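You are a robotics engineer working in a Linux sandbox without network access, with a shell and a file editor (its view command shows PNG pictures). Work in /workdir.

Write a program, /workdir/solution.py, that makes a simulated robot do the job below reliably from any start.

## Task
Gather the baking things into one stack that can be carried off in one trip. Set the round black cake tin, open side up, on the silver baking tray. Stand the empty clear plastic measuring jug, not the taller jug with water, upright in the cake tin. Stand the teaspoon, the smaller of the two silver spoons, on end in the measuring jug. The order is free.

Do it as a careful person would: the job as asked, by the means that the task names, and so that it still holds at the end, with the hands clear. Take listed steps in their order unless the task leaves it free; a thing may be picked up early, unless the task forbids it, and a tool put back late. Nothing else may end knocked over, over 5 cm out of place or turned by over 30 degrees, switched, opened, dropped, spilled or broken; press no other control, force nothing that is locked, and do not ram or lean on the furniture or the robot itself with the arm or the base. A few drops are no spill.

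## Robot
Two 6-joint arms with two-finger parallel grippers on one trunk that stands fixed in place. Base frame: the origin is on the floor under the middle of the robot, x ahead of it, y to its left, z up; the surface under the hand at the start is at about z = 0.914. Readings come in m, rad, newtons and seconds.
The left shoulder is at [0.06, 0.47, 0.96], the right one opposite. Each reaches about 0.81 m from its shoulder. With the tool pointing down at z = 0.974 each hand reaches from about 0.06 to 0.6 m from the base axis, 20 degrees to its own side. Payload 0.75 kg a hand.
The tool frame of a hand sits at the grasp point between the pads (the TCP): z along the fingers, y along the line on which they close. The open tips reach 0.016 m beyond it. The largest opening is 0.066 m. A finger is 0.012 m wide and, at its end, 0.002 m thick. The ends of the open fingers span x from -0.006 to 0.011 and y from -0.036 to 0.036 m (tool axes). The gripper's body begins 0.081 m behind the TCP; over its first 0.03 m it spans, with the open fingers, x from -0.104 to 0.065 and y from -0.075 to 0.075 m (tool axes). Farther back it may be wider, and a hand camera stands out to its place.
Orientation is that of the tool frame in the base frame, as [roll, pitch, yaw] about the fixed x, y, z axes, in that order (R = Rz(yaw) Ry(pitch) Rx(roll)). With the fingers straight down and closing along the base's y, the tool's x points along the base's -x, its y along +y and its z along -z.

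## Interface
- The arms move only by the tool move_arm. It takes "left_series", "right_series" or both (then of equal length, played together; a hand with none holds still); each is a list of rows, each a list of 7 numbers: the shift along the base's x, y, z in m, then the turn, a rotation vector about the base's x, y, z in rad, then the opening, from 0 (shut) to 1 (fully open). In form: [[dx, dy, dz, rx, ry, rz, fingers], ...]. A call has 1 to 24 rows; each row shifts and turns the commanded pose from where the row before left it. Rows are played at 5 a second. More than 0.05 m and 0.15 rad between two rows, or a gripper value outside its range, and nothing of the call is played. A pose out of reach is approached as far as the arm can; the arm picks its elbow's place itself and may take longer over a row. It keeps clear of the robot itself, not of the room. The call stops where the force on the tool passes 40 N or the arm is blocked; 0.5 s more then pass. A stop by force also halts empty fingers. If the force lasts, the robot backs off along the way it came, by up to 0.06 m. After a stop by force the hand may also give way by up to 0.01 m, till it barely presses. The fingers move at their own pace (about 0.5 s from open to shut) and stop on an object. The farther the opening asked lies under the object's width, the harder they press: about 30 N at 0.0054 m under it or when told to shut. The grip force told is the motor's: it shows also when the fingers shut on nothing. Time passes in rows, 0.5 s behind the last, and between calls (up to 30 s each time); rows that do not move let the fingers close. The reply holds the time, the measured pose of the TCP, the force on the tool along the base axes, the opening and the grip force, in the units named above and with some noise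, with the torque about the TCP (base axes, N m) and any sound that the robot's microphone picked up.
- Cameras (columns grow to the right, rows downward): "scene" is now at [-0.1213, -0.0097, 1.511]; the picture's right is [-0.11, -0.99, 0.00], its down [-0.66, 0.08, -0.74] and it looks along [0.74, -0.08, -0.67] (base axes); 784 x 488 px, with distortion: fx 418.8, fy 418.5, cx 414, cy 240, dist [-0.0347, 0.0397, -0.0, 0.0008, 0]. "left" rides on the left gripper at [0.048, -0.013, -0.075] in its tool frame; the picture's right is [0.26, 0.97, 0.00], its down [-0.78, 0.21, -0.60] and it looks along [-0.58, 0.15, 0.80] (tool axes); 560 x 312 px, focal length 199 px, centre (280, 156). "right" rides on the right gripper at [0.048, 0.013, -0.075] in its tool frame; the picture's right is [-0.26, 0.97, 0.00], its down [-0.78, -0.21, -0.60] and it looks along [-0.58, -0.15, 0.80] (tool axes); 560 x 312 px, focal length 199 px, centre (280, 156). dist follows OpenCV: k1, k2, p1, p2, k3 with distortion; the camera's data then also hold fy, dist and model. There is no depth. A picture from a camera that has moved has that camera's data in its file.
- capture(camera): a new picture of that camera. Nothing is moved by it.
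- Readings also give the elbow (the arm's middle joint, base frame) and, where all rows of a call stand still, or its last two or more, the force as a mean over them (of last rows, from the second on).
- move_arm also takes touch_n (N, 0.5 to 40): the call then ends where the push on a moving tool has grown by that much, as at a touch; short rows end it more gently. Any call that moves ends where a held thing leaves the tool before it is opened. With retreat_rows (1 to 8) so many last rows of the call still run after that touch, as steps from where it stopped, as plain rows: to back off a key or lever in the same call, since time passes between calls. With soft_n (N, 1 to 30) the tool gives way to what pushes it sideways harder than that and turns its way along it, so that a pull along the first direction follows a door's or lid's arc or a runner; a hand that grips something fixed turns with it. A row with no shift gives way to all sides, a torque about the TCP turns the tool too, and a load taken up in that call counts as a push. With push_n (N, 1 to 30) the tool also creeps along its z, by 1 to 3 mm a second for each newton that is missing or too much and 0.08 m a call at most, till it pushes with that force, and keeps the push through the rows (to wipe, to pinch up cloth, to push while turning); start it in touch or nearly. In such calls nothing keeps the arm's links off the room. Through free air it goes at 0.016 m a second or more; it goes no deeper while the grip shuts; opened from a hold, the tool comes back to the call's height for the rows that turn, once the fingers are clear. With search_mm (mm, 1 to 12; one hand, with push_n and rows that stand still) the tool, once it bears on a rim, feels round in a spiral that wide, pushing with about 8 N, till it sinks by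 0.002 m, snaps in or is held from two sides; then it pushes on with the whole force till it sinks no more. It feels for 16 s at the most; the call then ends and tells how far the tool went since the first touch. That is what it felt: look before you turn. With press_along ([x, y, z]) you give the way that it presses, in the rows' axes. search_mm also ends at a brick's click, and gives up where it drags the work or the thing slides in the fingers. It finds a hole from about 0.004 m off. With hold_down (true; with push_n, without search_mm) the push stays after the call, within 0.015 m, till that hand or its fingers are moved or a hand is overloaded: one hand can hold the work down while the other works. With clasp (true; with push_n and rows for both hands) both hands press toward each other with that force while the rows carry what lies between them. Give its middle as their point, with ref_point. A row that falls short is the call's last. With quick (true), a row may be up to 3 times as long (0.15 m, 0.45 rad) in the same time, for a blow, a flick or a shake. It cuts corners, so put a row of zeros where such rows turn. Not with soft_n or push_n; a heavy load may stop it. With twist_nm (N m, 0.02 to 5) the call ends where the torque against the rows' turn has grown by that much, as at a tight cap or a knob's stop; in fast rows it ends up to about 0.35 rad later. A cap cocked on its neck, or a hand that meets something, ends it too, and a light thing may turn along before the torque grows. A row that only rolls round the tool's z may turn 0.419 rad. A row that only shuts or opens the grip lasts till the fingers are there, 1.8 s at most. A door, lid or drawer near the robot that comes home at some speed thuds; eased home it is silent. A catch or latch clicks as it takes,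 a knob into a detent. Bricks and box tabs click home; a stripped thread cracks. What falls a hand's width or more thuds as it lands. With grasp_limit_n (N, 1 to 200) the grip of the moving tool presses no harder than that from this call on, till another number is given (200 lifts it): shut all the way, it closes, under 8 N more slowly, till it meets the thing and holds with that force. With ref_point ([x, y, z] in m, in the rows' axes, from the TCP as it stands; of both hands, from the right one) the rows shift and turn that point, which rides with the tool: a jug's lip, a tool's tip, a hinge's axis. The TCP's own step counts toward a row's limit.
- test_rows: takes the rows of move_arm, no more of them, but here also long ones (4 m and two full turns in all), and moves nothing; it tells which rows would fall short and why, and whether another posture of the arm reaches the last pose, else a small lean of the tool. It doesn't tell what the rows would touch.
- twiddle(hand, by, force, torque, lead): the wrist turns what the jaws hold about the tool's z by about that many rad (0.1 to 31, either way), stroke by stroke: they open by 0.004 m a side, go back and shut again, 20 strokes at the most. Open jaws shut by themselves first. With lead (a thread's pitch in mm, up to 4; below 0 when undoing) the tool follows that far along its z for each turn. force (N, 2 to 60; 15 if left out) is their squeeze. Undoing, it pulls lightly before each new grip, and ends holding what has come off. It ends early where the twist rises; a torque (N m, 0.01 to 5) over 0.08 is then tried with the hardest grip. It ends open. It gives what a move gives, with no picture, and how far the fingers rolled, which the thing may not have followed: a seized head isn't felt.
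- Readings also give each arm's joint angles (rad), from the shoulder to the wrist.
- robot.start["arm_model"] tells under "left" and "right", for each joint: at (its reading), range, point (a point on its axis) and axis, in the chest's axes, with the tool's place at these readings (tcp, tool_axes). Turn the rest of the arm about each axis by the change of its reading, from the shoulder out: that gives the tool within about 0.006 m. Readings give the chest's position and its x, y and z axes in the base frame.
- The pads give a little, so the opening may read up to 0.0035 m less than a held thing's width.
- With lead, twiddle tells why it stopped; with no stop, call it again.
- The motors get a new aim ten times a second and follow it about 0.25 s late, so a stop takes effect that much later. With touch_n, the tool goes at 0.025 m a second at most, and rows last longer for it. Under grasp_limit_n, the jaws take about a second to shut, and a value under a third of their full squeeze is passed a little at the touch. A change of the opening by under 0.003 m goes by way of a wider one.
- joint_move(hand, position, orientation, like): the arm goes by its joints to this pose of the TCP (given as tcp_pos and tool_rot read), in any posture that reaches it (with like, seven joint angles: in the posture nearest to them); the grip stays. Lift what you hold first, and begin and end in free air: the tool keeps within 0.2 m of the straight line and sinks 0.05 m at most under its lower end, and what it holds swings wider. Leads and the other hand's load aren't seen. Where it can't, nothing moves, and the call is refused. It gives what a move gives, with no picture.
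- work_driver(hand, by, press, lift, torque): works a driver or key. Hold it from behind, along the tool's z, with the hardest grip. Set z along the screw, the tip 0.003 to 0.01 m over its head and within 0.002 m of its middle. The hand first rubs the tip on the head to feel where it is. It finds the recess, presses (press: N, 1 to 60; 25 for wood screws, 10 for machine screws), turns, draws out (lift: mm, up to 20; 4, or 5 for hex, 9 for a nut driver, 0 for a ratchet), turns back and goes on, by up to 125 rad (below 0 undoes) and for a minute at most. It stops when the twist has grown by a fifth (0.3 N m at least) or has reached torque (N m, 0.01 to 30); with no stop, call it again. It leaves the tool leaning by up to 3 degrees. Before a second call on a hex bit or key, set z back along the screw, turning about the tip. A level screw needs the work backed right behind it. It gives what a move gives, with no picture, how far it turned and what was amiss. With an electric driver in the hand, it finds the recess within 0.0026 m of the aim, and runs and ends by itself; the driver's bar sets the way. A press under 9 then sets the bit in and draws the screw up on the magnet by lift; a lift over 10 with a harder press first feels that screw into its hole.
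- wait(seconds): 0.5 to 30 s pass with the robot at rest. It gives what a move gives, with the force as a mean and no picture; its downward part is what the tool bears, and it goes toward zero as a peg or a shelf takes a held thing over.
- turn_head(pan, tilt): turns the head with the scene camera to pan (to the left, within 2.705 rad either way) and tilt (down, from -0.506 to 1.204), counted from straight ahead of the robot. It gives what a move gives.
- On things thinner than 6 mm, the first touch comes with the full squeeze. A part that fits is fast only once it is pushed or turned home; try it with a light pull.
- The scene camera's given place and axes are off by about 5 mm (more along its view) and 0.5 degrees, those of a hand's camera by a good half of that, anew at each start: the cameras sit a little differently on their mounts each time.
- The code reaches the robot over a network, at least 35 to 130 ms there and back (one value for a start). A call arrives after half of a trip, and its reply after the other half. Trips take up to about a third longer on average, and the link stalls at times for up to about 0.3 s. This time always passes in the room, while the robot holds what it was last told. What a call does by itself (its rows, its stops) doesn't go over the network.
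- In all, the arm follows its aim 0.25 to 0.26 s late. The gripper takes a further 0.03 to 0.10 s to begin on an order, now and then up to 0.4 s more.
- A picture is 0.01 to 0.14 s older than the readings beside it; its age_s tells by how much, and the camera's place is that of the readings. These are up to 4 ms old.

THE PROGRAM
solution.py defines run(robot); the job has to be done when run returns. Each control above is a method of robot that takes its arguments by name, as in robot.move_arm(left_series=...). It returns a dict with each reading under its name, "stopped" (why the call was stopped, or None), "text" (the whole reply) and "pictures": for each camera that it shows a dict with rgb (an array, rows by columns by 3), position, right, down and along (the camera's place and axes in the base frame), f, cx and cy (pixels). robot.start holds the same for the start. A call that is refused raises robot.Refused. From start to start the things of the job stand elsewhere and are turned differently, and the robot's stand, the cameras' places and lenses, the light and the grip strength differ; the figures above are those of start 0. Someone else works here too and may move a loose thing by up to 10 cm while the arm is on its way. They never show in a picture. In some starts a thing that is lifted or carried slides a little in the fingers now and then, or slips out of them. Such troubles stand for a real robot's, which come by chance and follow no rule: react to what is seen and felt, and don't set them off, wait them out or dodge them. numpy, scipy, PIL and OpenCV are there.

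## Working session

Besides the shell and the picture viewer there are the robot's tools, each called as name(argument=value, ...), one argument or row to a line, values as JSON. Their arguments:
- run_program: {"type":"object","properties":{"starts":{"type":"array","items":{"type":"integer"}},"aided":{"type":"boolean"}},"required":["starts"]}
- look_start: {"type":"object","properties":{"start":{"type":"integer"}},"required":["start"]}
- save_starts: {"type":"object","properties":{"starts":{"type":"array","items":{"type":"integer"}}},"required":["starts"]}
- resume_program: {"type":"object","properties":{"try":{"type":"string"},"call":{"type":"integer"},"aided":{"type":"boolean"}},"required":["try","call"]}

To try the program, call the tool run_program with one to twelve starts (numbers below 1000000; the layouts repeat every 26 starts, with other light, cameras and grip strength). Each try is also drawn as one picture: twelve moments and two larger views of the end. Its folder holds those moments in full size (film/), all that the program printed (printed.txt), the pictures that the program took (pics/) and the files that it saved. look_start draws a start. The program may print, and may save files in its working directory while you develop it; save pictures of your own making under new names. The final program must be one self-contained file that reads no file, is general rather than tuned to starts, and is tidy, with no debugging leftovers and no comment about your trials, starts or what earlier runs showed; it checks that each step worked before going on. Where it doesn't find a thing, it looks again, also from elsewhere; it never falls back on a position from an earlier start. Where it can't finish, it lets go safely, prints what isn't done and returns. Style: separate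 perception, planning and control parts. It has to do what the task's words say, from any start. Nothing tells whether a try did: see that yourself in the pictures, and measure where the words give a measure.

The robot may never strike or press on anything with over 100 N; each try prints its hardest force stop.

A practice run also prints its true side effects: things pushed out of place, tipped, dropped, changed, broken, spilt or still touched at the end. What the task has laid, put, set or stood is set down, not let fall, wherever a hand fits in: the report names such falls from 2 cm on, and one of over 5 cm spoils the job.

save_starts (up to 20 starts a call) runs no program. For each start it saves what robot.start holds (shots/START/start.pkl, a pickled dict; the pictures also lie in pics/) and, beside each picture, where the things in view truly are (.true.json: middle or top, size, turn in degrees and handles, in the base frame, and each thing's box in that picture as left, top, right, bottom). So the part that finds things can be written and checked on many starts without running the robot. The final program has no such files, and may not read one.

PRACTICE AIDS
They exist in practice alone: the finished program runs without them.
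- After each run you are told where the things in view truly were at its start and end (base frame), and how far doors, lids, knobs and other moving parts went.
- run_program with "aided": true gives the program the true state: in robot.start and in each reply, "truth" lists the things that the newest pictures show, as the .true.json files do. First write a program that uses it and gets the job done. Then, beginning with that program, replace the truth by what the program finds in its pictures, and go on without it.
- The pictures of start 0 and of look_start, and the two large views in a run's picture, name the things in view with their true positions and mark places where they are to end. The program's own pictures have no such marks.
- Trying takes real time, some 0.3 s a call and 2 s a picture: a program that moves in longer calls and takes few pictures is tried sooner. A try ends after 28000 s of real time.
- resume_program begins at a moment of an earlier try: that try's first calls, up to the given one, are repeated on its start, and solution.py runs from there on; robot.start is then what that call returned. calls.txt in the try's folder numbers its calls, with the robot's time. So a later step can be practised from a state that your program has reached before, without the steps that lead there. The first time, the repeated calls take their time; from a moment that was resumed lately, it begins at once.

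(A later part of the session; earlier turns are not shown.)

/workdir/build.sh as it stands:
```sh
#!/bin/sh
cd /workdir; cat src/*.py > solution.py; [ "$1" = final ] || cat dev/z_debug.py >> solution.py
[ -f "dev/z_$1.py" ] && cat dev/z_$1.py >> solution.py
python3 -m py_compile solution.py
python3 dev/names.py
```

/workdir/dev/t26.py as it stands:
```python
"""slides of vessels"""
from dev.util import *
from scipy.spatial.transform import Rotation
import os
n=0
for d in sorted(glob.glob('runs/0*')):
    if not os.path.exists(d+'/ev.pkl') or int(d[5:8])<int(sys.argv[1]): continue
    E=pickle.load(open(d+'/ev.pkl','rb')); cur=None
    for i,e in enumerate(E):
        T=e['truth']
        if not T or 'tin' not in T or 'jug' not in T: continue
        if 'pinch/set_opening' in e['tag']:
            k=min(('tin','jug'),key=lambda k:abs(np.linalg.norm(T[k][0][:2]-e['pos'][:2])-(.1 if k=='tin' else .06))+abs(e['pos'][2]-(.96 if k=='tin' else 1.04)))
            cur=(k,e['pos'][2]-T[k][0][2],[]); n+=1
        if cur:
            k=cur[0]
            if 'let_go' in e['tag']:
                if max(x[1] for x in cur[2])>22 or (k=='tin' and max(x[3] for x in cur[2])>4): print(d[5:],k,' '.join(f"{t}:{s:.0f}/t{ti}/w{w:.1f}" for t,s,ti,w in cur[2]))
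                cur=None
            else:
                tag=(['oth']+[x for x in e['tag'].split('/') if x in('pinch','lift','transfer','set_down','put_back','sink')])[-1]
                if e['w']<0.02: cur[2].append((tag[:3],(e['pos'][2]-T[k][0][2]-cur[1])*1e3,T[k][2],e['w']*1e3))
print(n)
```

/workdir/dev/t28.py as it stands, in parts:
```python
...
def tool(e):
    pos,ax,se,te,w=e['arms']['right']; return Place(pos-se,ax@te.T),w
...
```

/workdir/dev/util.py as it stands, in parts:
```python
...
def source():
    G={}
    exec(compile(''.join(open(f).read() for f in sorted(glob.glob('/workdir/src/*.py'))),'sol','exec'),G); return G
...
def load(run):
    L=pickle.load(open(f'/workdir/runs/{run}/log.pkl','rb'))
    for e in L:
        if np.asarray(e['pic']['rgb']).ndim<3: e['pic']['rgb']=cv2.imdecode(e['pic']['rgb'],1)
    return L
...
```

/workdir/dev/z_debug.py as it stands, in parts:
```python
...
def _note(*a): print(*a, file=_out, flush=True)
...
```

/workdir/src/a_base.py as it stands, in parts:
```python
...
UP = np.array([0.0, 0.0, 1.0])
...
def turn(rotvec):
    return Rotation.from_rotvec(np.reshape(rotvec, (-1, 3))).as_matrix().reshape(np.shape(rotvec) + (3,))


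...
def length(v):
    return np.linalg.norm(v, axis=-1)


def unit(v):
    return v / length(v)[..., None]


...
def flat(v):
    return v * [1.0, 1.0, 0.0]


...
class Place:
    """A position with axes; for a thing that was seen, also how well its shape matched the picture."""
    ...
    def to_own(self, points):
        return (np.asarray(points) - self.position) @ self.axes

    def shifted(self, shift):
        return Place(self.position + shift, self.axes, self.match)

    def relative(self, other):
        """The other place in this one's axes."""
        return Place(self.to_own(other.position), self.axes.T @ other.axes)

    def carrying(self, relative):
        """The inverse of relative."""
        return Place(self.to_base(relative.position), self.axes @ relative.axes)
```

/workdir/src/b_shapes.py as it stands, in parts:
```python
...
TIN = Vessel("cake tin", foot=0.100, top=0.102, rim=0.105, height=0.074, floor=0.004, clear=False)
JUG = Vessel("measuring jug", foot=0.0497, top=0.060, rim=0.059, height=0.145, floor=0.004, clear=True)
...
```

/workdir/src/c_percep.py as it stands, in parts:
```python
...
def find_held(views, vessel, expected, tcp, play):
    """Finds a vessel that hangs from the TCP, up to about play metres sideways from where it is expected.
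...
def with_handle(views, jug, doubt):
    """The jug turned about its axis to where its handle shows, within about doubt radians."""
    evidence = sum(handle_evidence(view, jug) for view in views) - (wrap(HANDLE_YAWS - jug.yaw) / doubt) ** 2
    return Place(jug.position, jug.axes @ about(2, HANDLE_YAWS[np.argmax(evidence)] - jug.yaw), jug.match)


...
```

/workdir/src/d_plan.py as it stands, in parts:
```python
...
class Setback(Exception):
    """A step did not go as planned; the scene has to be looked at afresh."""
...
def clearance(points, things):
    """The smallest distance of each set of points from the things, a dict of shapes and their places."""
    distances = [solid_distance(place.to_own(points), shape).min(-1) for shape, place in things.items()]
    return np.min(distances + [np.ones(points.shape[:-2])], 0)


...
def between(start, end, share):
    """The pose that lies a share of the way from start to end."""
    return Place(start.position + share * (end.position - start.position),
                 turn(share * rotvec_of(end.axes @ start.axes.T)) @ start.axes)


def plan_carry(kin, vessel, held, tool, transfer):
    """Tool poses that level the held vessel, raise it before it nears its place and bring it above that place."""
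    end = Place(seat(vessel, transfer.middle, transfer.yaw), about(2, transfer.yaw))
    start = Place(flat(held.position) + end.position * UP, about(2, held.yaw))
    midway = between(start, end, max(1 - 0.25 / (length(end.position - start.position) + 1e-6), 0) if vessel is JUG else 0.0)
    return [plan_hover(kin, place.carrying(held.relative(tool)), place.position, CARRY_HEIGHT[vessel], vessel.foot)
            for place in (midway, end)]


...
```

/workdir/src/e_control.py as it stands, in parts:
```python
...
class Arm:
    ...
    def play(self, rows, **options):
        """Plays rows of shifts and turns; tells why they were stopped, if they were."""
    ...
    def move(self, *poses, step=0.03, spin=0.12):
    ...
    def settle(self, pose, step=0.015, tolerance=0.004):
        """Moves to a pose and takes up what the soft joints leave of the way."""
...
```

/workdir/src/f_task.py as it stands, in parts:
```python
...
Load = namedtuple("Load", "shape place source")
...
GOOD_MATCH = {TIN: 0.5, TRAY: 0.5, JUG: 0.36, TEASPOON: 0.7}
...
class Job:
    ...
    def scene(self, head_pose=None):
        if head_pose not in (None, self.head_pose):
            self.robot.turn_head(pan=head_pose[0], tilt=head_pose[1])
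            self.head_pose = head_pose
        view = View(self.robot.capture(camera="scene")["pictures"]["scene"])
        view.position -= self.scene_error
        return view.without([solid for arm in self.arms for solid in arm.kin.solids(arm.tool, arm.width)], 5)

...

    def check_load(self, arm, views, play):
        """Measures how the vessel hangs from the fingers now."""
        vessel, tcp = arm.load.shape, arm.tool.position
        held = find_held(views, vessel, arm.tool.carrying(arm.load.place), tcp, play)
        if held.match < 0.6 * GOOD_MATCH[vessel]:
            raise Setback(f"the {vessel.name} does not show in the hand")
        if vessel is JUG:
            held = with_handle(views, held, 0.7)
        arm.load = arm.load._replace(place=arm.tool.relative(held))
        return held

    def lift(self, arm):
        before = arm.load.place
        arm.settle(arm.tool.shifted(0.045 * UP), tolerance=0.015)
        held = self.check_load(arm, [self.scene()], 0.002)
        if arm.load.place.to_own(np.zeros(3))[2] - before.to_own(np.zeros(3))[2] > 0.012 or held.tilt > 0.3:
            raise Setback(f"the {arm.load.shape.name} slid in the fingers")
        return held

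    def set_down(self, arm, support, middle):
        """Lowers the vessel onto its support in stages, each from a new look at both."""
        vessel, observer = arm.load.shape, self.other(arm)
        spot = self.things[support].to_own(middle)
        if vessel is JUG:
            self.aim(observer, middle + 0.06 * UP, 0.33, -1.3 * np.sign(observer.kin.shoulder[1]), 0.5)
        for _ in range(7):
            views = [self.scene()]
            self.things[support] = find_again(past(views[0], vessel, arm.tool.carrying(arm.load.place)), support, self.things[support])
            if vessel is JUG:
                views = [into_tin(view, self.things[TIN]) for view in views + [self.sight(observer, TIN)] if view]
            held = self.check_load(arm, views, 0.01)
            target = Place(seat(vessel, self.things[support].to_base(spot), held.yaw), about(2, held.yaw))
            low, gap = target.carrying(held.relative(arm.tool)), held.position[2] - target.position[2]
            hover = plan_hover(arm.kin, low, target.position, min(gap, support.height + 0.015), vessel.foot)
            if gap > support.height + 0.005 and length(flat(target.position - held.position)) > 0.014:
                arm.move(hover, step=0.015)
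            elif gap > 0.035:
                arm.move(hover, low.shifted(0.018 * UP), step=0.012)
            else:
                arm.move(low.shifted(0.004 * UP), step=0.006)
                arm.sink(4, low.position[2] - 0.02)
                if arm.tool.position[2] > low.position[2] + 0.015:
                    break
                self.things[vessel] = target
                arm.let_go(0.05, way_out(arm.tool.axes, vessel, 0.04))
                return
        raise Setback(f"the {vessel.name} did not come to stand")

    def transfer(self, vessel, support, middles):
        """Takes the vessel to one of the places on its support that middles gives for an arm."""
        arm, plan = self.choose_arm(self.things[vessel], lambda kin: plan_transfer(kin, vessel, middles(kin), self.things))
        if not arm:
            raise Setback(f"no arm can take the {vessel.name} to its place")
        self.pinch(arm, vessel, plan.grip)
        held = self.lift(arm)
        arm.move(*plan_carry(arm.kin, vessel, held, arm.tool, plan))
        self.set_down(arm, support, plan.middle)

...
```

View /workdir/dev/v.png

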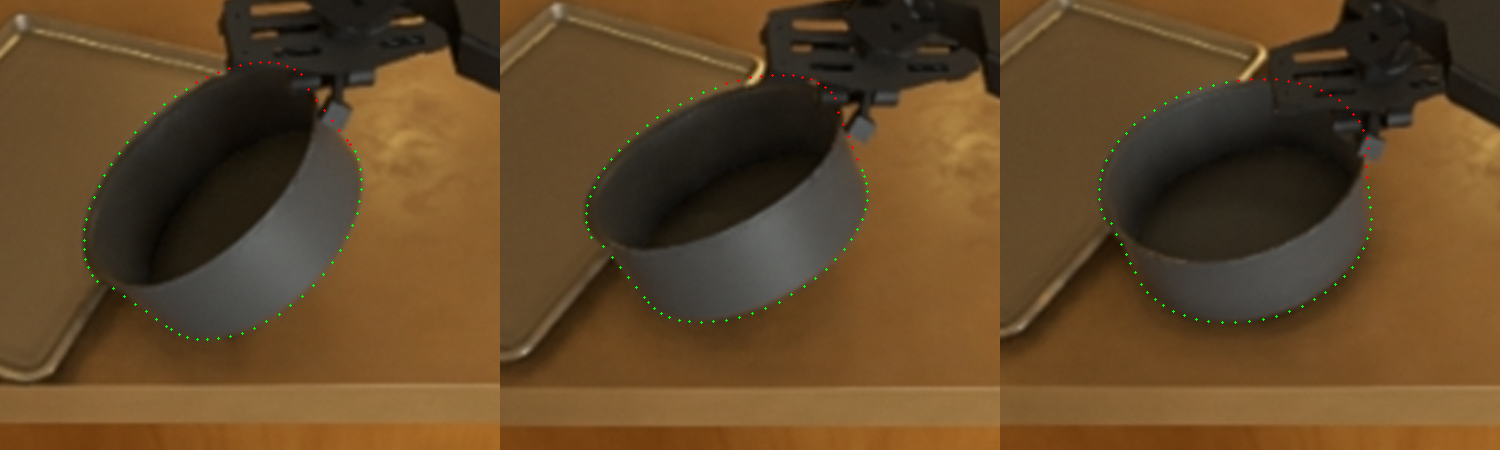

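```bash
cd /workdir && sed -e "s/if max(x\[1\] for x in cur\[2\])>22 or (k=='tin' and max(x\[3\] for x in cur\[2\])>4)/if k=='jug' and (max(x[1] for x in cur[2])>7 or max(x[2] for x in cur[2])>20)/" dev/t26.py > dev/t26b.py && python3 -m dev.t26b 9 | cut -c1-260
```

```text
010_start2 jug pin:0/t2/w4.6 lif:1/t2/w4.6 tra:15/t7/w4.2 set:12/t3/w4.0 set:10/t2/w4.0 set:10/t2/w3.8 set:9/t2/w3.8 set:10/t2/w3.8
011_start12 jug pin:0/t2/w4.9 lif:-1/t3/w4.8 tra:8/t5/w4.8 set:4/t2/w4.8 set:3/t2/w4.8 set:3/t2/w4.8 set:2/t1/w4.8
011_start2 jug pin:0/t1/w4.3 lif:12/t2/w3.9 tra:20/t6/w3.8 set:21/t7/w3.7 set:21/t6/w3.7 set:17/t2/w3.7 set:17/t3/w3.0 set:16/t2/w3.0 set:16/t2/w3.0
011_start22 jug pin:0/t4/w8.1 lif:1/t4/w8.1 tra:6/t22/w8.1 set:1/t1/w8.1 set:-1/t1/w8.1 set:-1/t1/w8.1 oth:-1/t1/w8.1 oth:-5/t4/w7.8 oth:-2/t2/w7.8 oth:-2/t2/w7.8 oth:-2/t2/w7.8 oth:-2/t3/w7.8
011_start22 jug pin:0/t3/w8.6 lif:-1/t3/w8.5 tra:6/t22/w8.5 set:-1/t2/w8.4 set:-1/t2/w8.4 set:1/t2/w8.4
014_start12 jug pin:0/t2/w5.2 lif:-2/t3/w5.2 tra:7/t6/w5.2 set:3/t2/w5.2 set:2/t2/w5.2 set:1/t2/w4.7
014_start2 jug pin:0/t1/w4.3 lif:2/t1/w4.2 tra:11/t6/w4.2 set:8/t2/w4.2 set:8/t2/w4.2 set:9/t4/w3.2 set:7/t3/w3.2 set:7/t1/w3.2
014_start24 jug pin:0/t2/w9.1 lif:0/t2/w9.0 tra:-9/t23/w8.2 set:-9/t2/w8.2 set:-9/t2/w8.2 set:-8/t2/w8.2 oth:-7/t2/w8.2 oth:-7/t4/w7.7 oth:-6/t3/w7.7 oth:-5/t3/w7.7 oth:-5/t3/w7.7
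014_start8 jug pin:0/t3/w5.6 lif:1/t2/w5.0 lif:1/t3/w5.0 tra:9/t8/w5.2 oth:9/t8/w5.2 oth:5/t2/w5.2 oth:4/t2/w5.2 oth:4/t2/w5.2
014_start8 jug pin:0/t4/w7.6 lif:4/t5/w4.4 tra:8/t8/w4.2 set:6/t3/w4.2 set:5/t1/w4.2
015_start10 jug pin:0/t2/w3.4 lif:1/t1/w3.4 tra:10/t3/w3.4 set:11/t2/w3.5 set:11/t2/w3.5 sin:10/t2/w3.5 sin:10/t2/w3.5
015_start15 jug pin:0/t2/w7.7 lif:-0/t1/w7.7 tra:118/t0/w0.0
015_start19 jug pin:0/t2/w4.6 lif:1/t1/w4.6 tra:8/t4/w4.6 set:8/t0/w4.6 set:8/t0/w4.6 sin:8/t0/w4.6 sin:8/t0/w4.6
015_start20 jug pin:0/t2/w9.0 lif:-1/t2/w9.0 tra:10/t4/w8.9 set:13/t2/w8.9 set:14/t1/w8.9 sin:15/t1/w8.9 sin:15/t1/w8.9
018_start20 jug pin:0/t3/w9.1 lif:-0/t3/w9.1 tra:12/t5/w9.1 set:15/t1/w9.1 set:15/t1/w9.1 sin:16/t1/w9.1 sin:16/t1/w9.1
019_start38 jug pin:0/t3/w2.9 lif:2/t3/w2.4 tra:3/t7/w2.4 set:-1/t5/w2.4 set:8/t6/w2.4 set:6/t2/w2.4 sin:3/t0/w2.4 sin:3/t0/w2.4
020_start65 jug pin:0/t2/w7.2 lif:0/t1/w7.1 tra:137/t0/w0.3
020_start74 jug pin:0/t2/w8.7 lif:-0/t2/w8.7 tra:-20/t24/w8.7 set:-1/t3/w8.7 set:0/t1/w8.7 sin:-1/t1/w8.7 sin:-1/t1/w8.7
021_start67 jug pin:0/t6/w4.4 lif:1/t5/w4.3 tra:2/t7/w4.3 set:8/t1/w4.3 set:9/t1/w4.3 sin:8/t1/w4.3 sin:8/t1/w4.3
022_start71 jug pin:0/t2/w3.1 lif:-0/t3/w3.1 tra:9/t4/w3.0 set:9/t0/w2.8 set:12/t1/w2.8 sin:10/t0/w2.8 sin:10/t0/w2.8
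022_start76 jug pin:0/t2/w9.1 lif:-0/t1/w9.0 tra:-20/t21/w9.0 set:-8/t2/w9.0 set:-9/t1/w9.0 sin:-9/t1/w9.0 sin:-9/t1/w9.0
022_start81 jug pin:0/t5/w5.3 lif:15/t8/w6.3 tra:8/t15/w2.7 set:6/t9/w2.7 set:11/t1/w2.7 set:12/t2/w2.7 sin:10/t0/w2.3 sin:10/t0/w2.3
023_start80 jug pin:0/t5/w3.8 lif:15/t3/w3.8 tra:10/t6/w4.0 set:14/t3/w4.0 set:14/t1/w4.0 set:13/t2/w4.0 sin:13/t2/w4.0 sin:13/t2/w4.0
023_start82 jug pin:0/t3/w6.7 lif:20/t2/w3.7 put:20/t1/w4.0 sin:18/t0/w4.0 sin:18/t0/w4.0
024_start74 jug pin:0/t4/w8.7 lif:0/t3/w8.6 tra:-16/t23/w8.6 set:2/t3/w8.6 set:2/t1/w8.6 sin:1/t1/w8.6 sin:1/t1/w8.6
024_start87 jug pin:0/t5/w2.8 lif:1/t4/w2.8 tra:3/t12/w2.6 set:7/t1/w2.6 set:8/t2/w2.6 sin:6/t0/w2.7 sin:7/t0/w2.7
027_start221 jug pin:0/t2/w7.6 lif:0/t1/w7.6 tra:-11/t27/w3.0 set:-5/t20/w2.9 set:-10/t11/w2.9 set:0/t1/w2.9 set:2/t2/w2.9 sin:1/t1/w2.9 sin:1/t1/w3.0
027_start222 jug pin:0/t2/w4.0 lif:-0/t2/w4.0 tra:4/t4/w3.8 set:6/t2/w3.8 set:15/t4/w2.5 set:12/t1/w2.5 sin:11/t1/w2.5 sin:10/t1/w2.5
028_start226 jug pin:0/t3/w4.7 lif:3/t3/w4.6 tra:1/t9/w4.6 set:7/t2/w4.3 set:7/t1/w4.3 sin:6/t1/w4.2 sin:6/t1/w4.2
028_start228 jug pin:0/t5/w6.5 lif:4/t5/w4.7 tra:6/t9/w4.7 set:11/t2/w4.7 set:13/t1/w4.7 sin:13/t1/w4.7 sin:13/t1/w4.7
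028_start231 jug pin:0/t4/w7.4 lif:1/t4/w7.4 tra:1/t17/w5.4 set:-1/t10/w5.4 set:7/t2/w5.4 set:6/t2/w5.4 sin:4/t1/w5.3 sin:4/t1/w5.3
029_start243 jug pin:0/t4/w3.0 lif:-0/t4/w3.0 tra:5/t11/w2.5 set:6/t1/w2.5 set:8/t2/w2.5 sin:6/t0/w2.5 sin:6/t0/w2.5
029_start245 jug pin:0/t3/w4.4 lif:14/t7/w4.2 tra:5/t11/w3.7 set:10/t1/w3.7 set:12/t2/w3.7 sin:9/t0/w3.7 sin:9/t0/w3.7
244
```

```bash
cd /workdir && python3 - <<'E'
from dev.ed import *
between('f_task.py','    def check_load(','    def set_down(','''    def check_load(self, arm, views, play):
        """Measures how the vessel hangs from the fingers now. If it has slid, it is to be set down right below:
        the jug while it is still above its place, the tin anywhere, since it then swings and drags."""
        vessel, tcp, expected = arm.load.shape, arm.tool.position, arm.tool.carrying(arm.load.place)
        held = find_held(views, vessel, expected, tcp, play)
        if held.match < 0.6 * GOOD_MATCH[vessel]:
            raise Setback(f"the {vessel.name} does not show in the hand")
        if vessel is JUG:
            held = with_handle(views, held, 0.7)
        slid = held.to_own(tcp)[2] - expected.to_own(tcp)[2] > 0.015 or expected.relative(held).tilt > 0.3
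        if slid and (vessel is TIN or length(flat(held.position - arm.load.source.position)) < 0.05):
            held = levelled(held, tcp)
            self.things[vessel] = held.shifted((arm.load.source.position - held.position) * UP)
            arm.load = Load(vessel, arm.tool.relative(held), self.things[vessel])
            raise Setback(f"the {vessel.name} slid in the fingers")
        arm.load = arm.load._replace(place=arm.tool.relative(held))
        return held

    def carry(self, arm, plan):
        """Lifts the vessel and brings it above its place; the tin's grip is checked once more beside the tray."""
        vessel = arm.load.shape
        arm.settle(arm.tool.shifted(0.045 * UP), tolerance=0.015)
        beside, above = plan_carry(arm.kin, vessel, self.check_load(arm, [self.scene()], 0.002), arm.tool, plan)
        if vessel is JUG:
            arm.move(beside, above)
            return
        arm.move(beside)
        self.check_load(arm, [self.scene()], 0.004)
        arm.move(above)

''')
sub('f_task.py','''        held = self.lift(arm)
        arm.move(*plan_carry(arm.kin, vessel, held, arm.tool, plan))
''','''        self.carry(arm, plan)
''')
sub('d_plan.py','''def plan_carry(kin, vessel, held, tool, transfer):
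    """Tool poses that level the held vessel, raise it before it nears its place and bring it above that place."""''','''def levelled(place, pivot):
    """The place swung upright about the pivot."""
    swing = turn(place.tilt * unit(np.cross(place.axes[:, 2], UP) + 1e-9))
    return Place(pivot + swing @ (place.position - pivot), swing @ place.axes)


def plan_carry(kin, vessel, held, tool, transfer):
    """Tool poses that hold the vessel level and raised: beside its support, and above its place."""''')
sub('d_plan.py','''    midway = between(start, end, max(1 - 0.25 / (length(end.position - start.position) + 1e-6), 0) if vessel is JUG else 0.0)''','''    beside = between(start, end, max(1 - 0.26 / (length(end.position - start.position) + 1e-6), 0))''')
sub('d_plan.py','for place in (midway, end)]','for place in (beside, end)]')
E
cat > dev/z_slide.py <<'E'


import os
_rng = np.random.default_rng(int.from_bytes(os.urandom(4), 'little')); _slides = [1, 2]; _chk = Job.check_load; _cnt = [0]; _pinch = Job.pinch
def _p(self, *a): _cnt[0] = 0; return _pinch(self, *a)
Job.pinch = _p
def _slide(self, arm, views, play):
    if arm.load.shape is TIN and _slides and _cnt[0] == _slides[0]:
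        _slides.pop(0); _note('FORCED SLIDE'); z0 = _truth['tin'][0][2]
        for lim in (14, 11, 9, 7, 6, 5, 4, 3, 2, 1.5, 1):
            arm.play([np.zeros(6)], grasp_limit_n=lim)
            if _truth['tin'][0][2] < z0 - 0.03: break
        arm.play([np.zeros(6)], grasp_limit_n=200); views = [self.scene()]
        if not arm.holding: raise Setback('forced out')
    _cnt[0] += 1
    return _chk(self, arm, views, play)
Job.check_load = _slide
def _stop(self): self.steps_done = 3
Job.stand_spoon = _stop
E
./build.sh slide
```

```text
undefined set() unused {'sys', '_rng'}
```

run_program(
  starts=[244,256,263],
  aided=true,
)

```text
start 244: the program ran to its end; ended at 150 s after 102 calls; force stops 0; side effects: none; picture: runs/030_start244/film.png
truly, at the start (base frame, m): cake tin middle [0.346, -0.209, 0.951], turned -151.0 degrees; baking tray middle [0.41, 0.097, 0.923], turned 1.0 degrees; measuring jug middle [0.528, 0.331, 0.986], turned 180.0 degrees; teaspoon middle [0.348, 0.384, 0.921], turned -160.0 degrees; measuring jug top [0.543, 0.331, 0.918], turned 180.0 degrees
truly, at the end (base frame, m): cake tin middle [0.377, 0.078, 0.955], turned -169.0 degrees; baking tray middle [0.41, 0.097, 0.923], turned 1.0 degrees; measuring jug middle [0.388, 0.081, 0.994], turned -171.0 degrees; teaspoon middle [0.348, 0.384, 0.921], turned -160.0 degrees; dinner plate middle [0.43, 0.745, 0.933], turned -73.0 degrees; dinner plate middle [0.43, 0.745, 0.926], turned -90.0 degrees
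Looking again: the cake tin slid in the fingers.
Looking again: forced out.
Looking again: forced out.
The stack is complete.

start 256: the program ran to its end; ended at 155 s after 102 calls; force stops 0; side effects: none; picture: runs/030_start256/film.png
truly, at the start (base frame, m): cake tin middle [0.586, -0.373, 0.951], turned -12.0 degrees; baking tray middle [0.534, -0.072, 0.923], turned 176.0 degrees; measuring jug middle [0.698, 0.314, 0.986], turned -136.0 degrees; teaspoon middle [0.422, 0.361, 0.921], turned -168.0 degrees; measuring jug top [0.709, 0.324, 0.918], turned -136.0 degrees
truly, at the end (base frame, m): cake tin middle [0.482, -0.051, 0.955], turned -11.0 degrees; baking tray middle [0.536, -0.054, 0.923], turned 180.0 degrees; measuring jug middle [0.471, -0.028, 0.994], turned -134.0 degrees; teaspoon middle [0.422, 0.361, 0.921], turned -168.0 degrees; measuring jug top [0.481, -0.017, 0.926], turned -134.0 degrees; dinner plate middle [0.53, 0.645, 0.933], turned -73.0 degrees; dinner plate middle [0.53, 0.645, 0.926], turned -90.0 degrees
Looking again: the cake tin has been moved.
Looking again: the cake tin slid in the fingers.
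Looking again: the cake tin slid in the fingers.
The stack is complete.

start 263: the program ran to its end; ended at 127 s after 85 calls; force stops 0; side effects: none; picture: runs/030_start263/film.png
truly, at the start (base frame, m): cake tin middle [0.5, -0.34, 0.951], turned 12.0 degrees; baking tray middle [0.5, 0.05, 0.923], turned 0.0 degrees; measuring jug middle [0.628, 0.311, 0.986], turned -132.0 degrees; teaspoon middle [0.462, 0.371, 0.921], turned 121.0 degrees; measuring jug top [0.638, 0.322, 0.918], turned -132.0 degrees
truly, at the end (base frame, m): cake tin middle [0.45, 0.038, 0.955], turned -3.0 degrees; baking tray middle [0.5, 0.05, 0.923], turned 0.0 degrees; measuring jug middle [0.462, 0.043, 0.994], turned -150.0 degrees; teaspoon middle [0.462, 0.371, 0.921], turned 121.0 degrees; measuring jug top [0.474, 0.05, 0.926], turned -150.0 degrees; dinner plate middle [0.48, 0.695, 0.933], turned -73.0 degrees; dinner plate middle [0.48, 0.695, 0.926], turned -90.0 degrees
Looking again: the cake tin slid in the fingers.
Looking again: forced out.
The stack is complete.
```

```bash
cd /workdir && grep -v "_slide \|find_again\|PIC" runs/030_start256/out.txt | sed -n 14,75p | cut -c1-170; for s in 244 263; do grep -B3 "SETBACK" runs/030_start$s/out.txt | cut -c1-170; done
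```

```text
  = find_vessel cake tin <648,-386,914 y0 t0 m0.97>
  = find_tray  <528,-74,913 y-4 t0 m0.98>
  = find_vessel cake tin <649,-386,914 y0 t0 m0.97>
  = find_jug  <709,322,914 y-134 t0 m0.82>
  = plan_transfer cake tin <-47,-89,46 y150 t163 m0.00> 469,-62,918 0.000
11 26.1 r travel/move 533,-347,1090 off -5,-3,-4 Fz -7.0 w 65.9  
  = find_from_hand cake tin <648,-361,896 y0 t4 m0.92>
13 28.2 r travel/move 592,-455,1021 off -4,1,-6 Fz -5.3 w 65.9  
15 30.5 r settle/move 603,-461,949 off -2,4,0 Fz 6.4 w 65.9  
16 31.5 r settle/move 601,-464,943 off -3,4,0 Fz 1.2 w 65.9  
17 33.0 r pinch/set_opening 601,-466,942 off -3,2,0 Fz 2.7 w 3.8  tin[646,-375,952 y-3 t0 f914]
  = find_pinched cake tin <639,-379,914 y5 t0 m0.97>
19 34.8 r settle/move 598,-466,970 off -6,2,-17 Fz -10.0 w 3.0  tin[646,-378,976 y-5 t2 f933]
20 36.0 r settle/move 604,-466,981 off -3,1,-24 Fz -10.7 w 3.0  tin[652,-378,988 y-5 t1 f947]
  = find_held cake tin <643,-380,952 y5 t0 m0.96>
22 38.1 r carry/move 557,-376,1032 off 1,1,-31 Fz -12.4 w 3.0  tin[608,-291,1039 y-7 t2 f998]
FORCED SLIDE
  = find_held cake tin <586,-308,942 y1 t16 m0.96>
SETBACK the cake tin slid in the fingers
36 50.9 r settle/move 556,-380,998 off -1,-4,0 Fz 6.1 w 7.1  tin[611,-296,956 y-10 t3 f912] tray[536,-60,923 y179 t0 f914]
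37 53.1 r sink/press_down 556,-381,989 off -1,-5,-9 Fz 6.4 w 7.2  tin[612,-295,951 y-10 t0 f914] tray[536,-59,923 y179 t0 f914]
38 54.5 r sink/press_down 556,-381,989 off 0,-5,-9 Fz 14.7 w 7.2  tin[612,-295,951 y-9 t0 f914]
39 55.7 r let_go/set_opening 555,-379,987 off -2,-3,-12 Fz -0.2 w 66.0  
40 57.6 r rise/move 547,-374,1037 off 0,-3,-35 Fz -7.8 w 66.0  
41 58.8 r rise/move 548,-372,1062 off 4,-1,-34 Fz -8.0 w 66.0  
42 61.7 r travel/move 244,-596,1233 off 6,-4,-11 Fz 8.0 w 66.0  
  = find_vessel cake tin <606,-297,914 y0 t0 m0.97>
  = find_tray  <529,-62,915 y-2 t0 m0.99>
  = find_vessel cake tin <605,-296,914 y0 t0 m0.97>
  = find_jug  <707,321,914 y-134 t0 m0.82>
  = plan_transfer cake tin <-14,-99,46 y170 t163 m0.00> 470,-52,918 0.000
44 69.0 r travel/move 491,-277,1096 off -3,-4,-15 Fz -7.4 w 66.0  
  = find_from_hand cake tin <600,-271,899 y0 t4 m0.79>
46 71.0 r travel/move 575,-379,1026 off -4,1,-14 Fz 1.3 w 66.0  
48 73.3 r settle/move 590,-386,951 off -3,0,-9 Fz 7.2 w 66.0  
49 74.3 r settle/move 590,-386,947 off -1,-2,-8 Fz 5.5 w 66.0  
50 75.6 r pinch/set_opening 590,-389,945 off -1,-4,-10 Fz 5.0 w 3.3  tin[604,-289,952 y-4 t0 f914] tray[536,-54,923 y180 t0 f914]
  = find_pinched cake tin <597,-292,913 y3 t0 m0.97>
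52 77.4 r settle/move 588,-388,974 off -3,-4,-26 Fz -10.6 w 3.3  tin[604,-289,978 y-5 t2 f935]
53 78.6 r settle/move 591,-388,983 off -1,-3,-33 Fz -11.7 w 3.3  tin[608,-289,988 y-5 t2 f946]
  = find_held cake tin <601,-291,949 y2 t0 m0.97>
55 80.6 r carry/move 588,-376,1040 off 2,-3,-37 Fz -13.1 w 3.3  tin[607,-279,1045 y-7 t1 f1004]
  = find_held cake tin <603,-283,1006 y-0 t1 m0.97>
57 83.9 r carry/move 454,-148,1062 off 0,-3,-19 Fz -13.8 w 3.3  tin[478,-54,1072 y-9 t5 f1024]
FORCED SLIDE
  = find_held cake tin <480,-76,974 y-3 t13 m0.92>
SETBACK the cake tin slid in the fingers
70 97.1 r settle/move 453,-147,988 off 0,-2,-23 Fz 5.6 w 6.1  tin[482,-51,955 y-11 t0 f918]
71 99.3 r sink/press_down 454,-147,987 off 0,-2,-24 Fz 9.3 w 5.6  
72 100.7 r sink/press_down 454,-147,987 off 0,-2,-24 Fz 11.1 w 5.5  
73 101.9 r let_go/set_opening 452,-149,984 off -1,-3,-27 Fz 3.6 w 66.2  
74 103.7 r rise/move 443,-146,1042 off 1,-2,-43 Fz -8.3 w 66.2  
75 107.4 r travel/move 245,-598,1235 off 5,-5,-18 Fz 11.0 w 66.2  
  = find_vessel cake tin <481,-53,914 y0 t0 m0.93>
  = find_tray  <530,-56,913 y-1 t0 m0.98>
  = find_vessel cake tin <477,-52,918 y0 t0 m0.94>
  = find_jug  <708,321,914 y-134 t0 m0.83>
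  = plan_transfer measuring jug <-44,-38,124 y-36 t134 m0.00> 467,-40,922 -2.339
77 115.2 l travel/move 569,323,1105 off -3,5,-5 Fz -6.8 w 66.2  
  = find_from_hand measuring jug <704,315,912 y-134 t3 m0.78>
79 117.3 l travel/move 680,376,1109 off -4,0,-6 Fz -7.1 w 66.2  
81 119.7 l settle/move 712,384,1042 off -2,2,-2 Fz 3.6 w 66.2  
13 22.1 r settle/move 394,-304,1004 off -5,-1,-17 Fz -10.7 w 4.2  tin[360,-216,962 y-159 t7 f910]
14 PIC 4 scene transfer/carry/scene 
  = find_held cake tin <355,-213,927 y-4 t5 m0.96>
SETBACK the cake tin slid in the fingers
--
44 62.2 r carry/_slide 415,-250,1072 off 0,0,0 Fz 2.9 w 0.2 row 1 (right hand): the held thing left the tool tin[388,-201,951 y-164 t0 f914]
45 63.0 r carry/_slide 415,-250,1072 off 0,0,0 Fz 2.5 w 0.2  
46 PIC 11 scene carry/_slide/scene 
SETBACK forced out
--
71 99.1 r set_down/_slide 407,4,1056 off 0,0,0 Fz 8.6 w 0.0 row 1 (right hand): the held thing left the tool tin[377,78,955 y-169 t0 f918]
72 99.9 r set_down/_slide 407,4,1056 off 0,0,0 Fz 8.3 w 0.0  
73 PIC 19 scene set_down/_slide/scene 
SETBACK forced out
22 31.4 r carry/_slide 490,-300,1080 off -2,-1,-9 Fz -5.6 w 7.0  tin[493,-230,991 y7 t28 f904]
23 PIC 6 scene carry/_slide/scene 
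  = find_held cake tin <487,-244,966 y0 t23 m0.93>
SETBACK the cake tin slid in the fingers
--
51 72.6 r set_down/_slide 450,-44,1078 off 2,2,-29 Fz -3.3 w 16.2  tin[443,41,1025 y-1 t18 f953]
52 73.5 r set_down/_slide 451,-44,1078 off 0,0,0 Fz -4.3 w 0.1 row 1 (right hand): the held thing left the tool tin[450,39,955 y-3 t0 f918]
53 PIC 14 scene set_down/_slide/scene 
SETBACK forced out
```

```bash
cd /workdir && python3 - <<'E'
from dev.ed import *
sub('d_plan.py','def plan_carry(kin, vessel, held, tool, transfer):','def plan_carry(kin, vessel, held, tool, transfer, supports):')
sub('d_plan.py','''    beside = between(start, end, max(1 - 0.26 / (length(end.position - start.position) + 1e-6), 0))''','''    near = clearance(np.linspace(start.position, end.position, 41)[:, None], supports) < 0.145
    beside = between(start, end, np.argmax(near) / 40)''')
sub('f_task.py','def carry(self, arm, plan):','def carry(self, arm, support, plan):')
sub('f_task.py','self.carry(arm, plan)','self.carry(arm, support, plan)')
sub('f_task.py','''        beside, above = plan_carry(arm.kin, vessel, self.check_load(arm, [self.scene()], 0.002), arm.tool, plan)
''','''        held = self.check_load(arm, [self.scene()], 0.002)
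        beside, above = plan_carry(arm.kin, vessel, held, arm.tool, plan, {support: self.things[support]})
''')
E
./build.sh
```

```text
undefined set() unused {'sys'}
```

run_program(
  starts=[248,249,250,251,252,253,254,255,256,257,258,259],
  aided=true,
)

```text
start 248: the program ran to its end; ended at 206 s after 106 calls; force stops 0; side effects: none; picture: runs/031_start248/film.png
truly, at the start (base frame, m): cake tin middle [0.453, -0.311, 0.951], turned 36.0 degrees; baking tray middle [0.462, 0.03, 0.923], turned -9.0 degrees; measuring jug middle [0.676, 0.347, 0.986], turned 124.0 degrees; teaspoon middle [0.393, 0.343, 0.921], turned 22.0 degrees; measuring jug top [0.684, 0.335, 0.918], turned 124.0 degrees
truly, at the end (base frame, m): cake tin middle [0.439, 0.036, 0.955], turned 34.0 degrees; baking tray middle [0.462, 0.03, 0.923], turned -9.0 degrees; measuring jug middle [0.433, 0.031, 0.994], turned 80.0 degrees; teaspoon middle [0.441, -0.006, 0.99], turned 150.0 degrees; measuring jug top [0.43, 0.016, 0.926], turned 80.0 degrees; dinner plate middle [0.48, 0.695, 0.933], turned -73.0 degrees; dinner plate middle [0.48, 0.695, 0.926], turned -90.0 degrees
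Looking again: the teaspoon is not in the fingers.
Looking again: the teaspoon is not in the fingers.
Looking again: the teaspoon is not in the fingers.
The stack is complete.

start 249: the program ran to its end; ended at 160 s after 83 calls; force stops 0; side effects: none; picture: runs/031_start249/film.png
truly, at the start (base frame, m): cake tin middle [0.437, -0.297, 0.951], turned 98.0 degrees; baking tray middle [0.427, 0.006, 0.923], turned -178.0 degrees; measuring jug middle [0.639, 0.305, 0.986], turned -164.0 degrees; teaspoon middle [0.333, 0.329, 0.921], turned 30.0 degrees; measuring jug top [0.653, 0.309, 0.918], turned -164.0 degrees
truly, at the end (base frame, m): cake tin middle [0.422, 0.009, 0.955], turned 87.0 degrees; baking tray middle [0.427, 0.006, 0.923], turned -178.0 degrees; measuring jug middle [0.432, 0.014, 0.994], turned -142.0 degrees; teaspoon middle [0.461, 0.003, 0.991], turned 141.0 degrees; measuring jug top [0.444, 0.023, 0.926], turned -142.0 degrees; dinner plate middle [0.48, 0.645, 0.933], turned -73.0 degrees; dinner plate middle [0.48, 0.645, 0.926], turned -90.0 degrees
The stack is complete.

start 250: the program ran to its end; ended at 175 s after 97 calls; force stops 0; side effects: none; picture: runs/031_start250/film.png
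truly, at the start (base frame, m): cake tin middle [0.435, -0.271, 0.951], turned 48.0 degrees; baking tray middle [0.5, 0.05, 0.923], turned 0.0 degrees; measuring jug middle [0.525, 0.382, 0.986], turned -106.0 degrees; teaspoon middle [0.331, 0.327, 0.921], turned -58.0 degrees; measuring jug top [0.529, 0.396, 0.918], turned -106.0 degrees
truly, at the end (base frame, m): cake tin middle [0.451, 0.054, 0.955], turned 41.0 degrees; baking tray middle [0.5, 0.05, 0.923], turned 0.0 degrees; measuring jug middle [0.454, 0.061, 0.994], turned -105.0 degrees; teaspoon middle [0.471, 0.055, 0.99], turned 132.0 degrees; dinner plate middle [0.48, 0.695, 0.933], turned -73.0 degrees; dinner plate middle [0.48, 0.695, 0.926], turned -90.0 degrees
Looking again: the cake tin is not in the fingers.
The stack is complete.

start 251: the program ran to its end; ended at 164 s after 86 calls; force stops 0; side effects: none; picture: runs/031_start251/film.png
truly, at the start (base frame, m): cake tin middle [0.443, -0.305, 0.951], turned 104.0 degrees; baking tray middle [0.5, 0.05, 0.923], turned 0.0 degrees; measuring jug middle [0.601, 0.385, 0.986], turned 34.0 degrees; teaspoon middle [0.358, 0.302, 0.921], turned 128.0 degrees; measuring jug top [0.589, 0.377, 0.918], turned 34.0 degrees
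truly, at the end (base frame, m): cake tin middle [0.456, 0.052, 0.955], turned 103.0 degrees; baking tray middle [0.5, 0.05, 0.923], turned 0.0 degrees; measuring jug middle [0.449, 0.049, 0.994], turned 16.0 degrees; teaspoon middle [0.451, 0.025, 0.991], turned 134.0 degrees; measuring jug top [0.435, 0.045, 0.926], turned 16.0 degrees; dinner plate middle [0.48, 0.695, 0.933], turned -73.0 degrees; dinner plate middle [0.48, 0.695, 0.926], turned -90.0 degrees
The stack is complete.

start 252: the program ran to its end; ended at 159 s after 86 calls; force stops 0; side effects: none; picture: runs/031_start252/film.png
truly, at the start (base frame, m): cake tin middle [0.542, -0.323, 0.951], turned 105.0 degrees; baking tray middle [0.45, 0.0, 0.923], turned 0.0 degrees; measuring jug middle [0.53, 0.316, 0.986], turned 55.0 degrees; teaspoon middle [0.312, 0.207, 0.921], turned -43.0 degrees; measuring jug top [0.522, 0.304, 0.918], turned 55.0 degrees
truly, at the end (base frame, m): cake tin middle [0.429, 0.001, 0.955], turned 94.0 degrees; baking tray middle [0.45, 0.0, 0.923], turned 0.0 degrees; measuring jug middle [0.426, 0.001, 0.994], turned 17.0 degrees; teaspoon middle [0.421, -0.024, 0.989], turned 125.0 degrees; measuring jug top [0.412, -0.004, 0.926], turned 17.0 degrees; dinner plate middle [0.43, 0.645, 0.933], turned -73.0 degrees; dinner plate middle [0.43, 0.645, 0.926], turned -90.0 degrees
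The stack is complete.

start 253: the program ran to its end; ended at 151 s after 78 calls; force stops 0; side effects: none; picture: runs/031_start253/film.png
truly, at the start (base frame, m): cake tin middle [0.563, -0.308, 0.951], turned 130.0 degrees; baking tray middle [0.5, 0.05, 0.923], turned 0.0 degrees; measuring jug middle [0.529, 0.289, 0.986], turned 180.0 degrees; teaspoon middle [0.316, 0.36, 0.921], turned 79.0 degrees; measuring jug top [0.544, 0.289, 0.918], turned 180.0 degrees
truly, at the end (base frame, m): cake tin middle [0.447, 0.053, 0.955], turned 128.0 degrees; baking tray middle [0.5, 0.05, 0.923], turned 0.0 degrees; measuring jug middle [0.459, 0.059, 0.994], turned -160.0 degrees; teaspoon middle [0.494, 0.055, 0.99], turned 142.0 degrees; measuring jug top [0.473, 0.064, 0.926], turned -160.0 degrees; dinner plate middle [0.48, 0.695, 0.933], turned -73.0 degrees; dinner plate middle [0.48, 0.695, 0.926], turned -90.0 degrees
The stack is complete.

start 254: the program ran to its end; ended at 465 s after 208 calls; force stops 4, the hardest at 40 N; side effects: none; picture: runs/031_start254/film.png
truly, at the start (base frame, m): cake tin middle [0.457, -0.341, 0.951], turned 64.0 degrees; baking tray middle [0.449, -0.025, 0.923], turned -173.0 degrees; measuring jug middle [0.617, 0.261, 0.986], turned 130.0 degrees; teaspoon middle [0.341, 0.321, 0.921], turned -4.0 degrees; measuring jug top [0.626, 0.25, 0.918], turned 130.0 degrees
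truly, at the end (base frame, m): cake tin middle [0.398, -0.033, 0.955], turned 65.0 degrees; baking tray middle [0.449, -0.026, 0.923], turned -173.0 degrees; measuring jug middle [0.382, -0.03, 0.994], turned 29.0 degrees; teaspoon middle [0.377, -0.06, 0.99], turned 116.0 degrees; measuring jug top [0.369, -0.037, 0.926], turned 29.0 degrees; dinner plate middle [0.43, 0.645, 0.933], turned -73.0 degrees; dinner plate middle [0.43, 0.645, 0.926], turned -90.0 degrees
Looking again: the teaspoon is not in the fingers.
Looking again: the teaspoon is not in the fingers.
Looking again: stopped in row 4 (left hand): the force on the tool passed its limit at 40 N (the readings are from after the stop); the commanded pose is now the measured one.
Looking again: the teaspoon was not gripped.
Looking again: stopped in row 4 (left hand): the force on the tool passed its limit at 40 N (the readings are from after the stop); the commanded pose is now the measured one.
Looking again: stopped in row 3 (left hand): the force on the tool passed its limit at 40 N (the readings are from after the stop); the commanded pose is now the measured one.
Looking again: stopped in row 4 (left hand): the force on the tool passed its limit at 40 N (the readings are from after the stop); the commanded pose is now the measured one.
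The stack is complete.

start 255: the program ran to its end; ended at 161 s after 85 calls; force stops 0; side effects: none; picture: runs/031_start255/film.png
truly, at the start (base frame, m): cake tin middle [0.505, -0.39, 0.951], turned 176.0 degrees; baking tray middle [0.5, -0.05, 0.923], turned 0.0 degrees; measuring jug middle [0.644, 0.255, 0.986], turned 167.0 degrees; teaspoon middle [0.436, 0.178, 0.921], turned 49.0 degrees; measuring jug top [0.658, 0.252, 0.918], turned 167.0 degrees; dinner plate middle [0.48, 0.595, 0.933], turned -73.0 degrees; dinner plate middle [0.48, 0.595, 0.926], turned -90.0 degrees
truly, at the end (base frame, m): cake tin middle [0.436, -0.04, 0.955], turned 165.0 degrees; baking tray middle [0.5, -0.05, 0.923], turned 0.0 degrees; measuring jug middle [0.443, -0.035, 0.994], turned 179.0 degrees; teaspoon middle [0.472, -0.056, 0.991], turned 127.0 degrees; measuring jug top [0.457, -0.035, 0.926], turned 179.0 degrees; dinner plate middle [0.48, 0.595, 0.933], turned -73.0 degrees; dinner plate middle [0.48, 0.595, 0.926], turned -90.0 degrees
The stack is complete.

start 256: the program ran to its end; ended at 160 s after 84 calls; force stops 0; side effects: none; picture: runs/031_start256/film.png
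truly, at the start (base frame, m): cake tin middle [0.586, -0.373, 0.951], turned -12.0 degrees; baking tray middle [0.534, -0.072, 0.923], turned 176.0 degrees; measuring jug middle [0.698, 0.314, 0.986], turned -136.0 degrees; teaspoon middle [0.422, 0.361, 0.921], turned -168.0 degrees; measuring jug top [0.709, 0.324, 0.918], turned -136.0 degrees
truly, at the end (base frame, m): cake tin middle [0.471, -0.059, 0.955], turned -10.0 degrees; baking tray middle [0.534, -0.072, 0.923], turned 176.0 degrees; measuring jug middle [0.466, -0.041, 0.994], turned -143.0 degrees; teaspoon middle [0.489, -0.055, 0.991], turned 96.0 degrees; measuring jug top [0.478, -0.032, 0.926], turned -143.0 degrees; dinner plate middle [0.53, 0.645, 0.933], turned -73.0 degrees; dinner plate middle [0.53, 0.645, 0.926], turned -90.0 degrees
The stack is complete.

start 257: the program ran to its end; ended at 169 s after 88 calls; force stops 0; side effects: none; picture: runs/031_start257/film.png
truly, at the start (base frame, m): cake tin middle [0.412, -0.306, 0.951], turned 154.0 degrees; baking tray middle [0.45, 0.0, 0.923], turned 0.0 degrees; measuring jug middle [0.62, 0.221, 0.986], turned 178.0 degrees; teaspoon middle [0.367, 0.373, 0.921], turned -152.0 degrees; measuring jug top [0.635, 0.22, 0.918], turned 178.0 degrees
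truly, at the end (base frame, m): cake tin middle [0.443, 0.001, 0.955], turned 144.0 degrees; baking tray middle [0.45, 0.0, 0.923], turned 0.0 degrees; measuring jug middle [0.451, 0.001, 0.994], turned -176.0 degrees; teaspoon middle [0.478, -0.018, 0.99], turned 131.0 degrees; dinner plate middle [0.43, 0.645, 0.933], turned -73.0 degrees; dinner plate middle [0.43, 0.645, 0.926], turned -90.0 degrees
Looking again: the measuring jug has been moved.
The stack is complete.

start 258: the program ran to its end; ended at 147 s after 81 calls; force stops 0; side effects: none; picture: runs/031_start258/film.png
truly, at the start (base frame, m): cake tin middle [0.427, -0.395, 0.951], turned 144.0 degrees; baking tray middle [0.5, -0.05, 0.923], turned 0.0 degrees; measuring jug middle [0.624, 0.283, 0.986], turned 102.0 degrees; teaspoon middle [0.32, 0.3, 0.921], turned 72.0 degrees; measuring jug top [0.627, 0.269, 0.918], turned 102.0 degrees
truly, at the end (base frame, m): cake tin middle [0.432, -0.039, 0.955], turned 147.0 degrees; baking tray middle [0.5, -0.05, 0.923], turned 0.0 degrees; measuring jug middle [0.422, -0.037, 0.994], turned 36.0 degrees; teaspoon middle [0.428, -0.062, 0.99], turned 144.0 degrees; measuring jug top [0.41, -0.046, 0.926], turned 36.0 degrees; dinner plate middle [0.48, 0.595, 0.933], turned -73.0 degrees; dinner plate middle [0.48, 0.595, 0.926], turned -90.0 degrees
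The stack is complete.

start 259: the program ran to its end; ended at 161 s after 87 calls; force stops 0; side effects: none; picture: runs/031_start259/film.png
truly, at the start (base frame, m): cake tin middle [0.642, -0.285, 0.951], turned 86.0 degrees; baking tray middle [0.492, -0.007, 0.923], turned 4.0 degrees; measuring jug middle [0.655, 0.305, 0.986], turned -124.0 degrees; teaspoon middle [0.402, 0.315, 0.921], turned -162.0 degrees; measuring jug top [0.663, 0.317, 0.918], turned -124.0 degrees
truly, at the end (base frame, m): cake tin middle [0.437, -0.008, 0.955], turned 83.0 degrees; baking tray middle [0.492, -0.007, 0.923], turned 4.0 degrees; measuring jug middle [0.442, 0.001, 0.994], turned -142.0 degrees; teaspoon middle [0.482, -0.005, 0.993], turned 138.0 degrees; measuring jug top [0.454, 0.01, 0.926], turned -142.0 degrees; dinner plate middle [0.53, 0.645, 0.933], turned -73.0 degrees; dinner plate middle [0.53, 0.645, 0.926], turned -90.0 degrees
The stack is complete.
```

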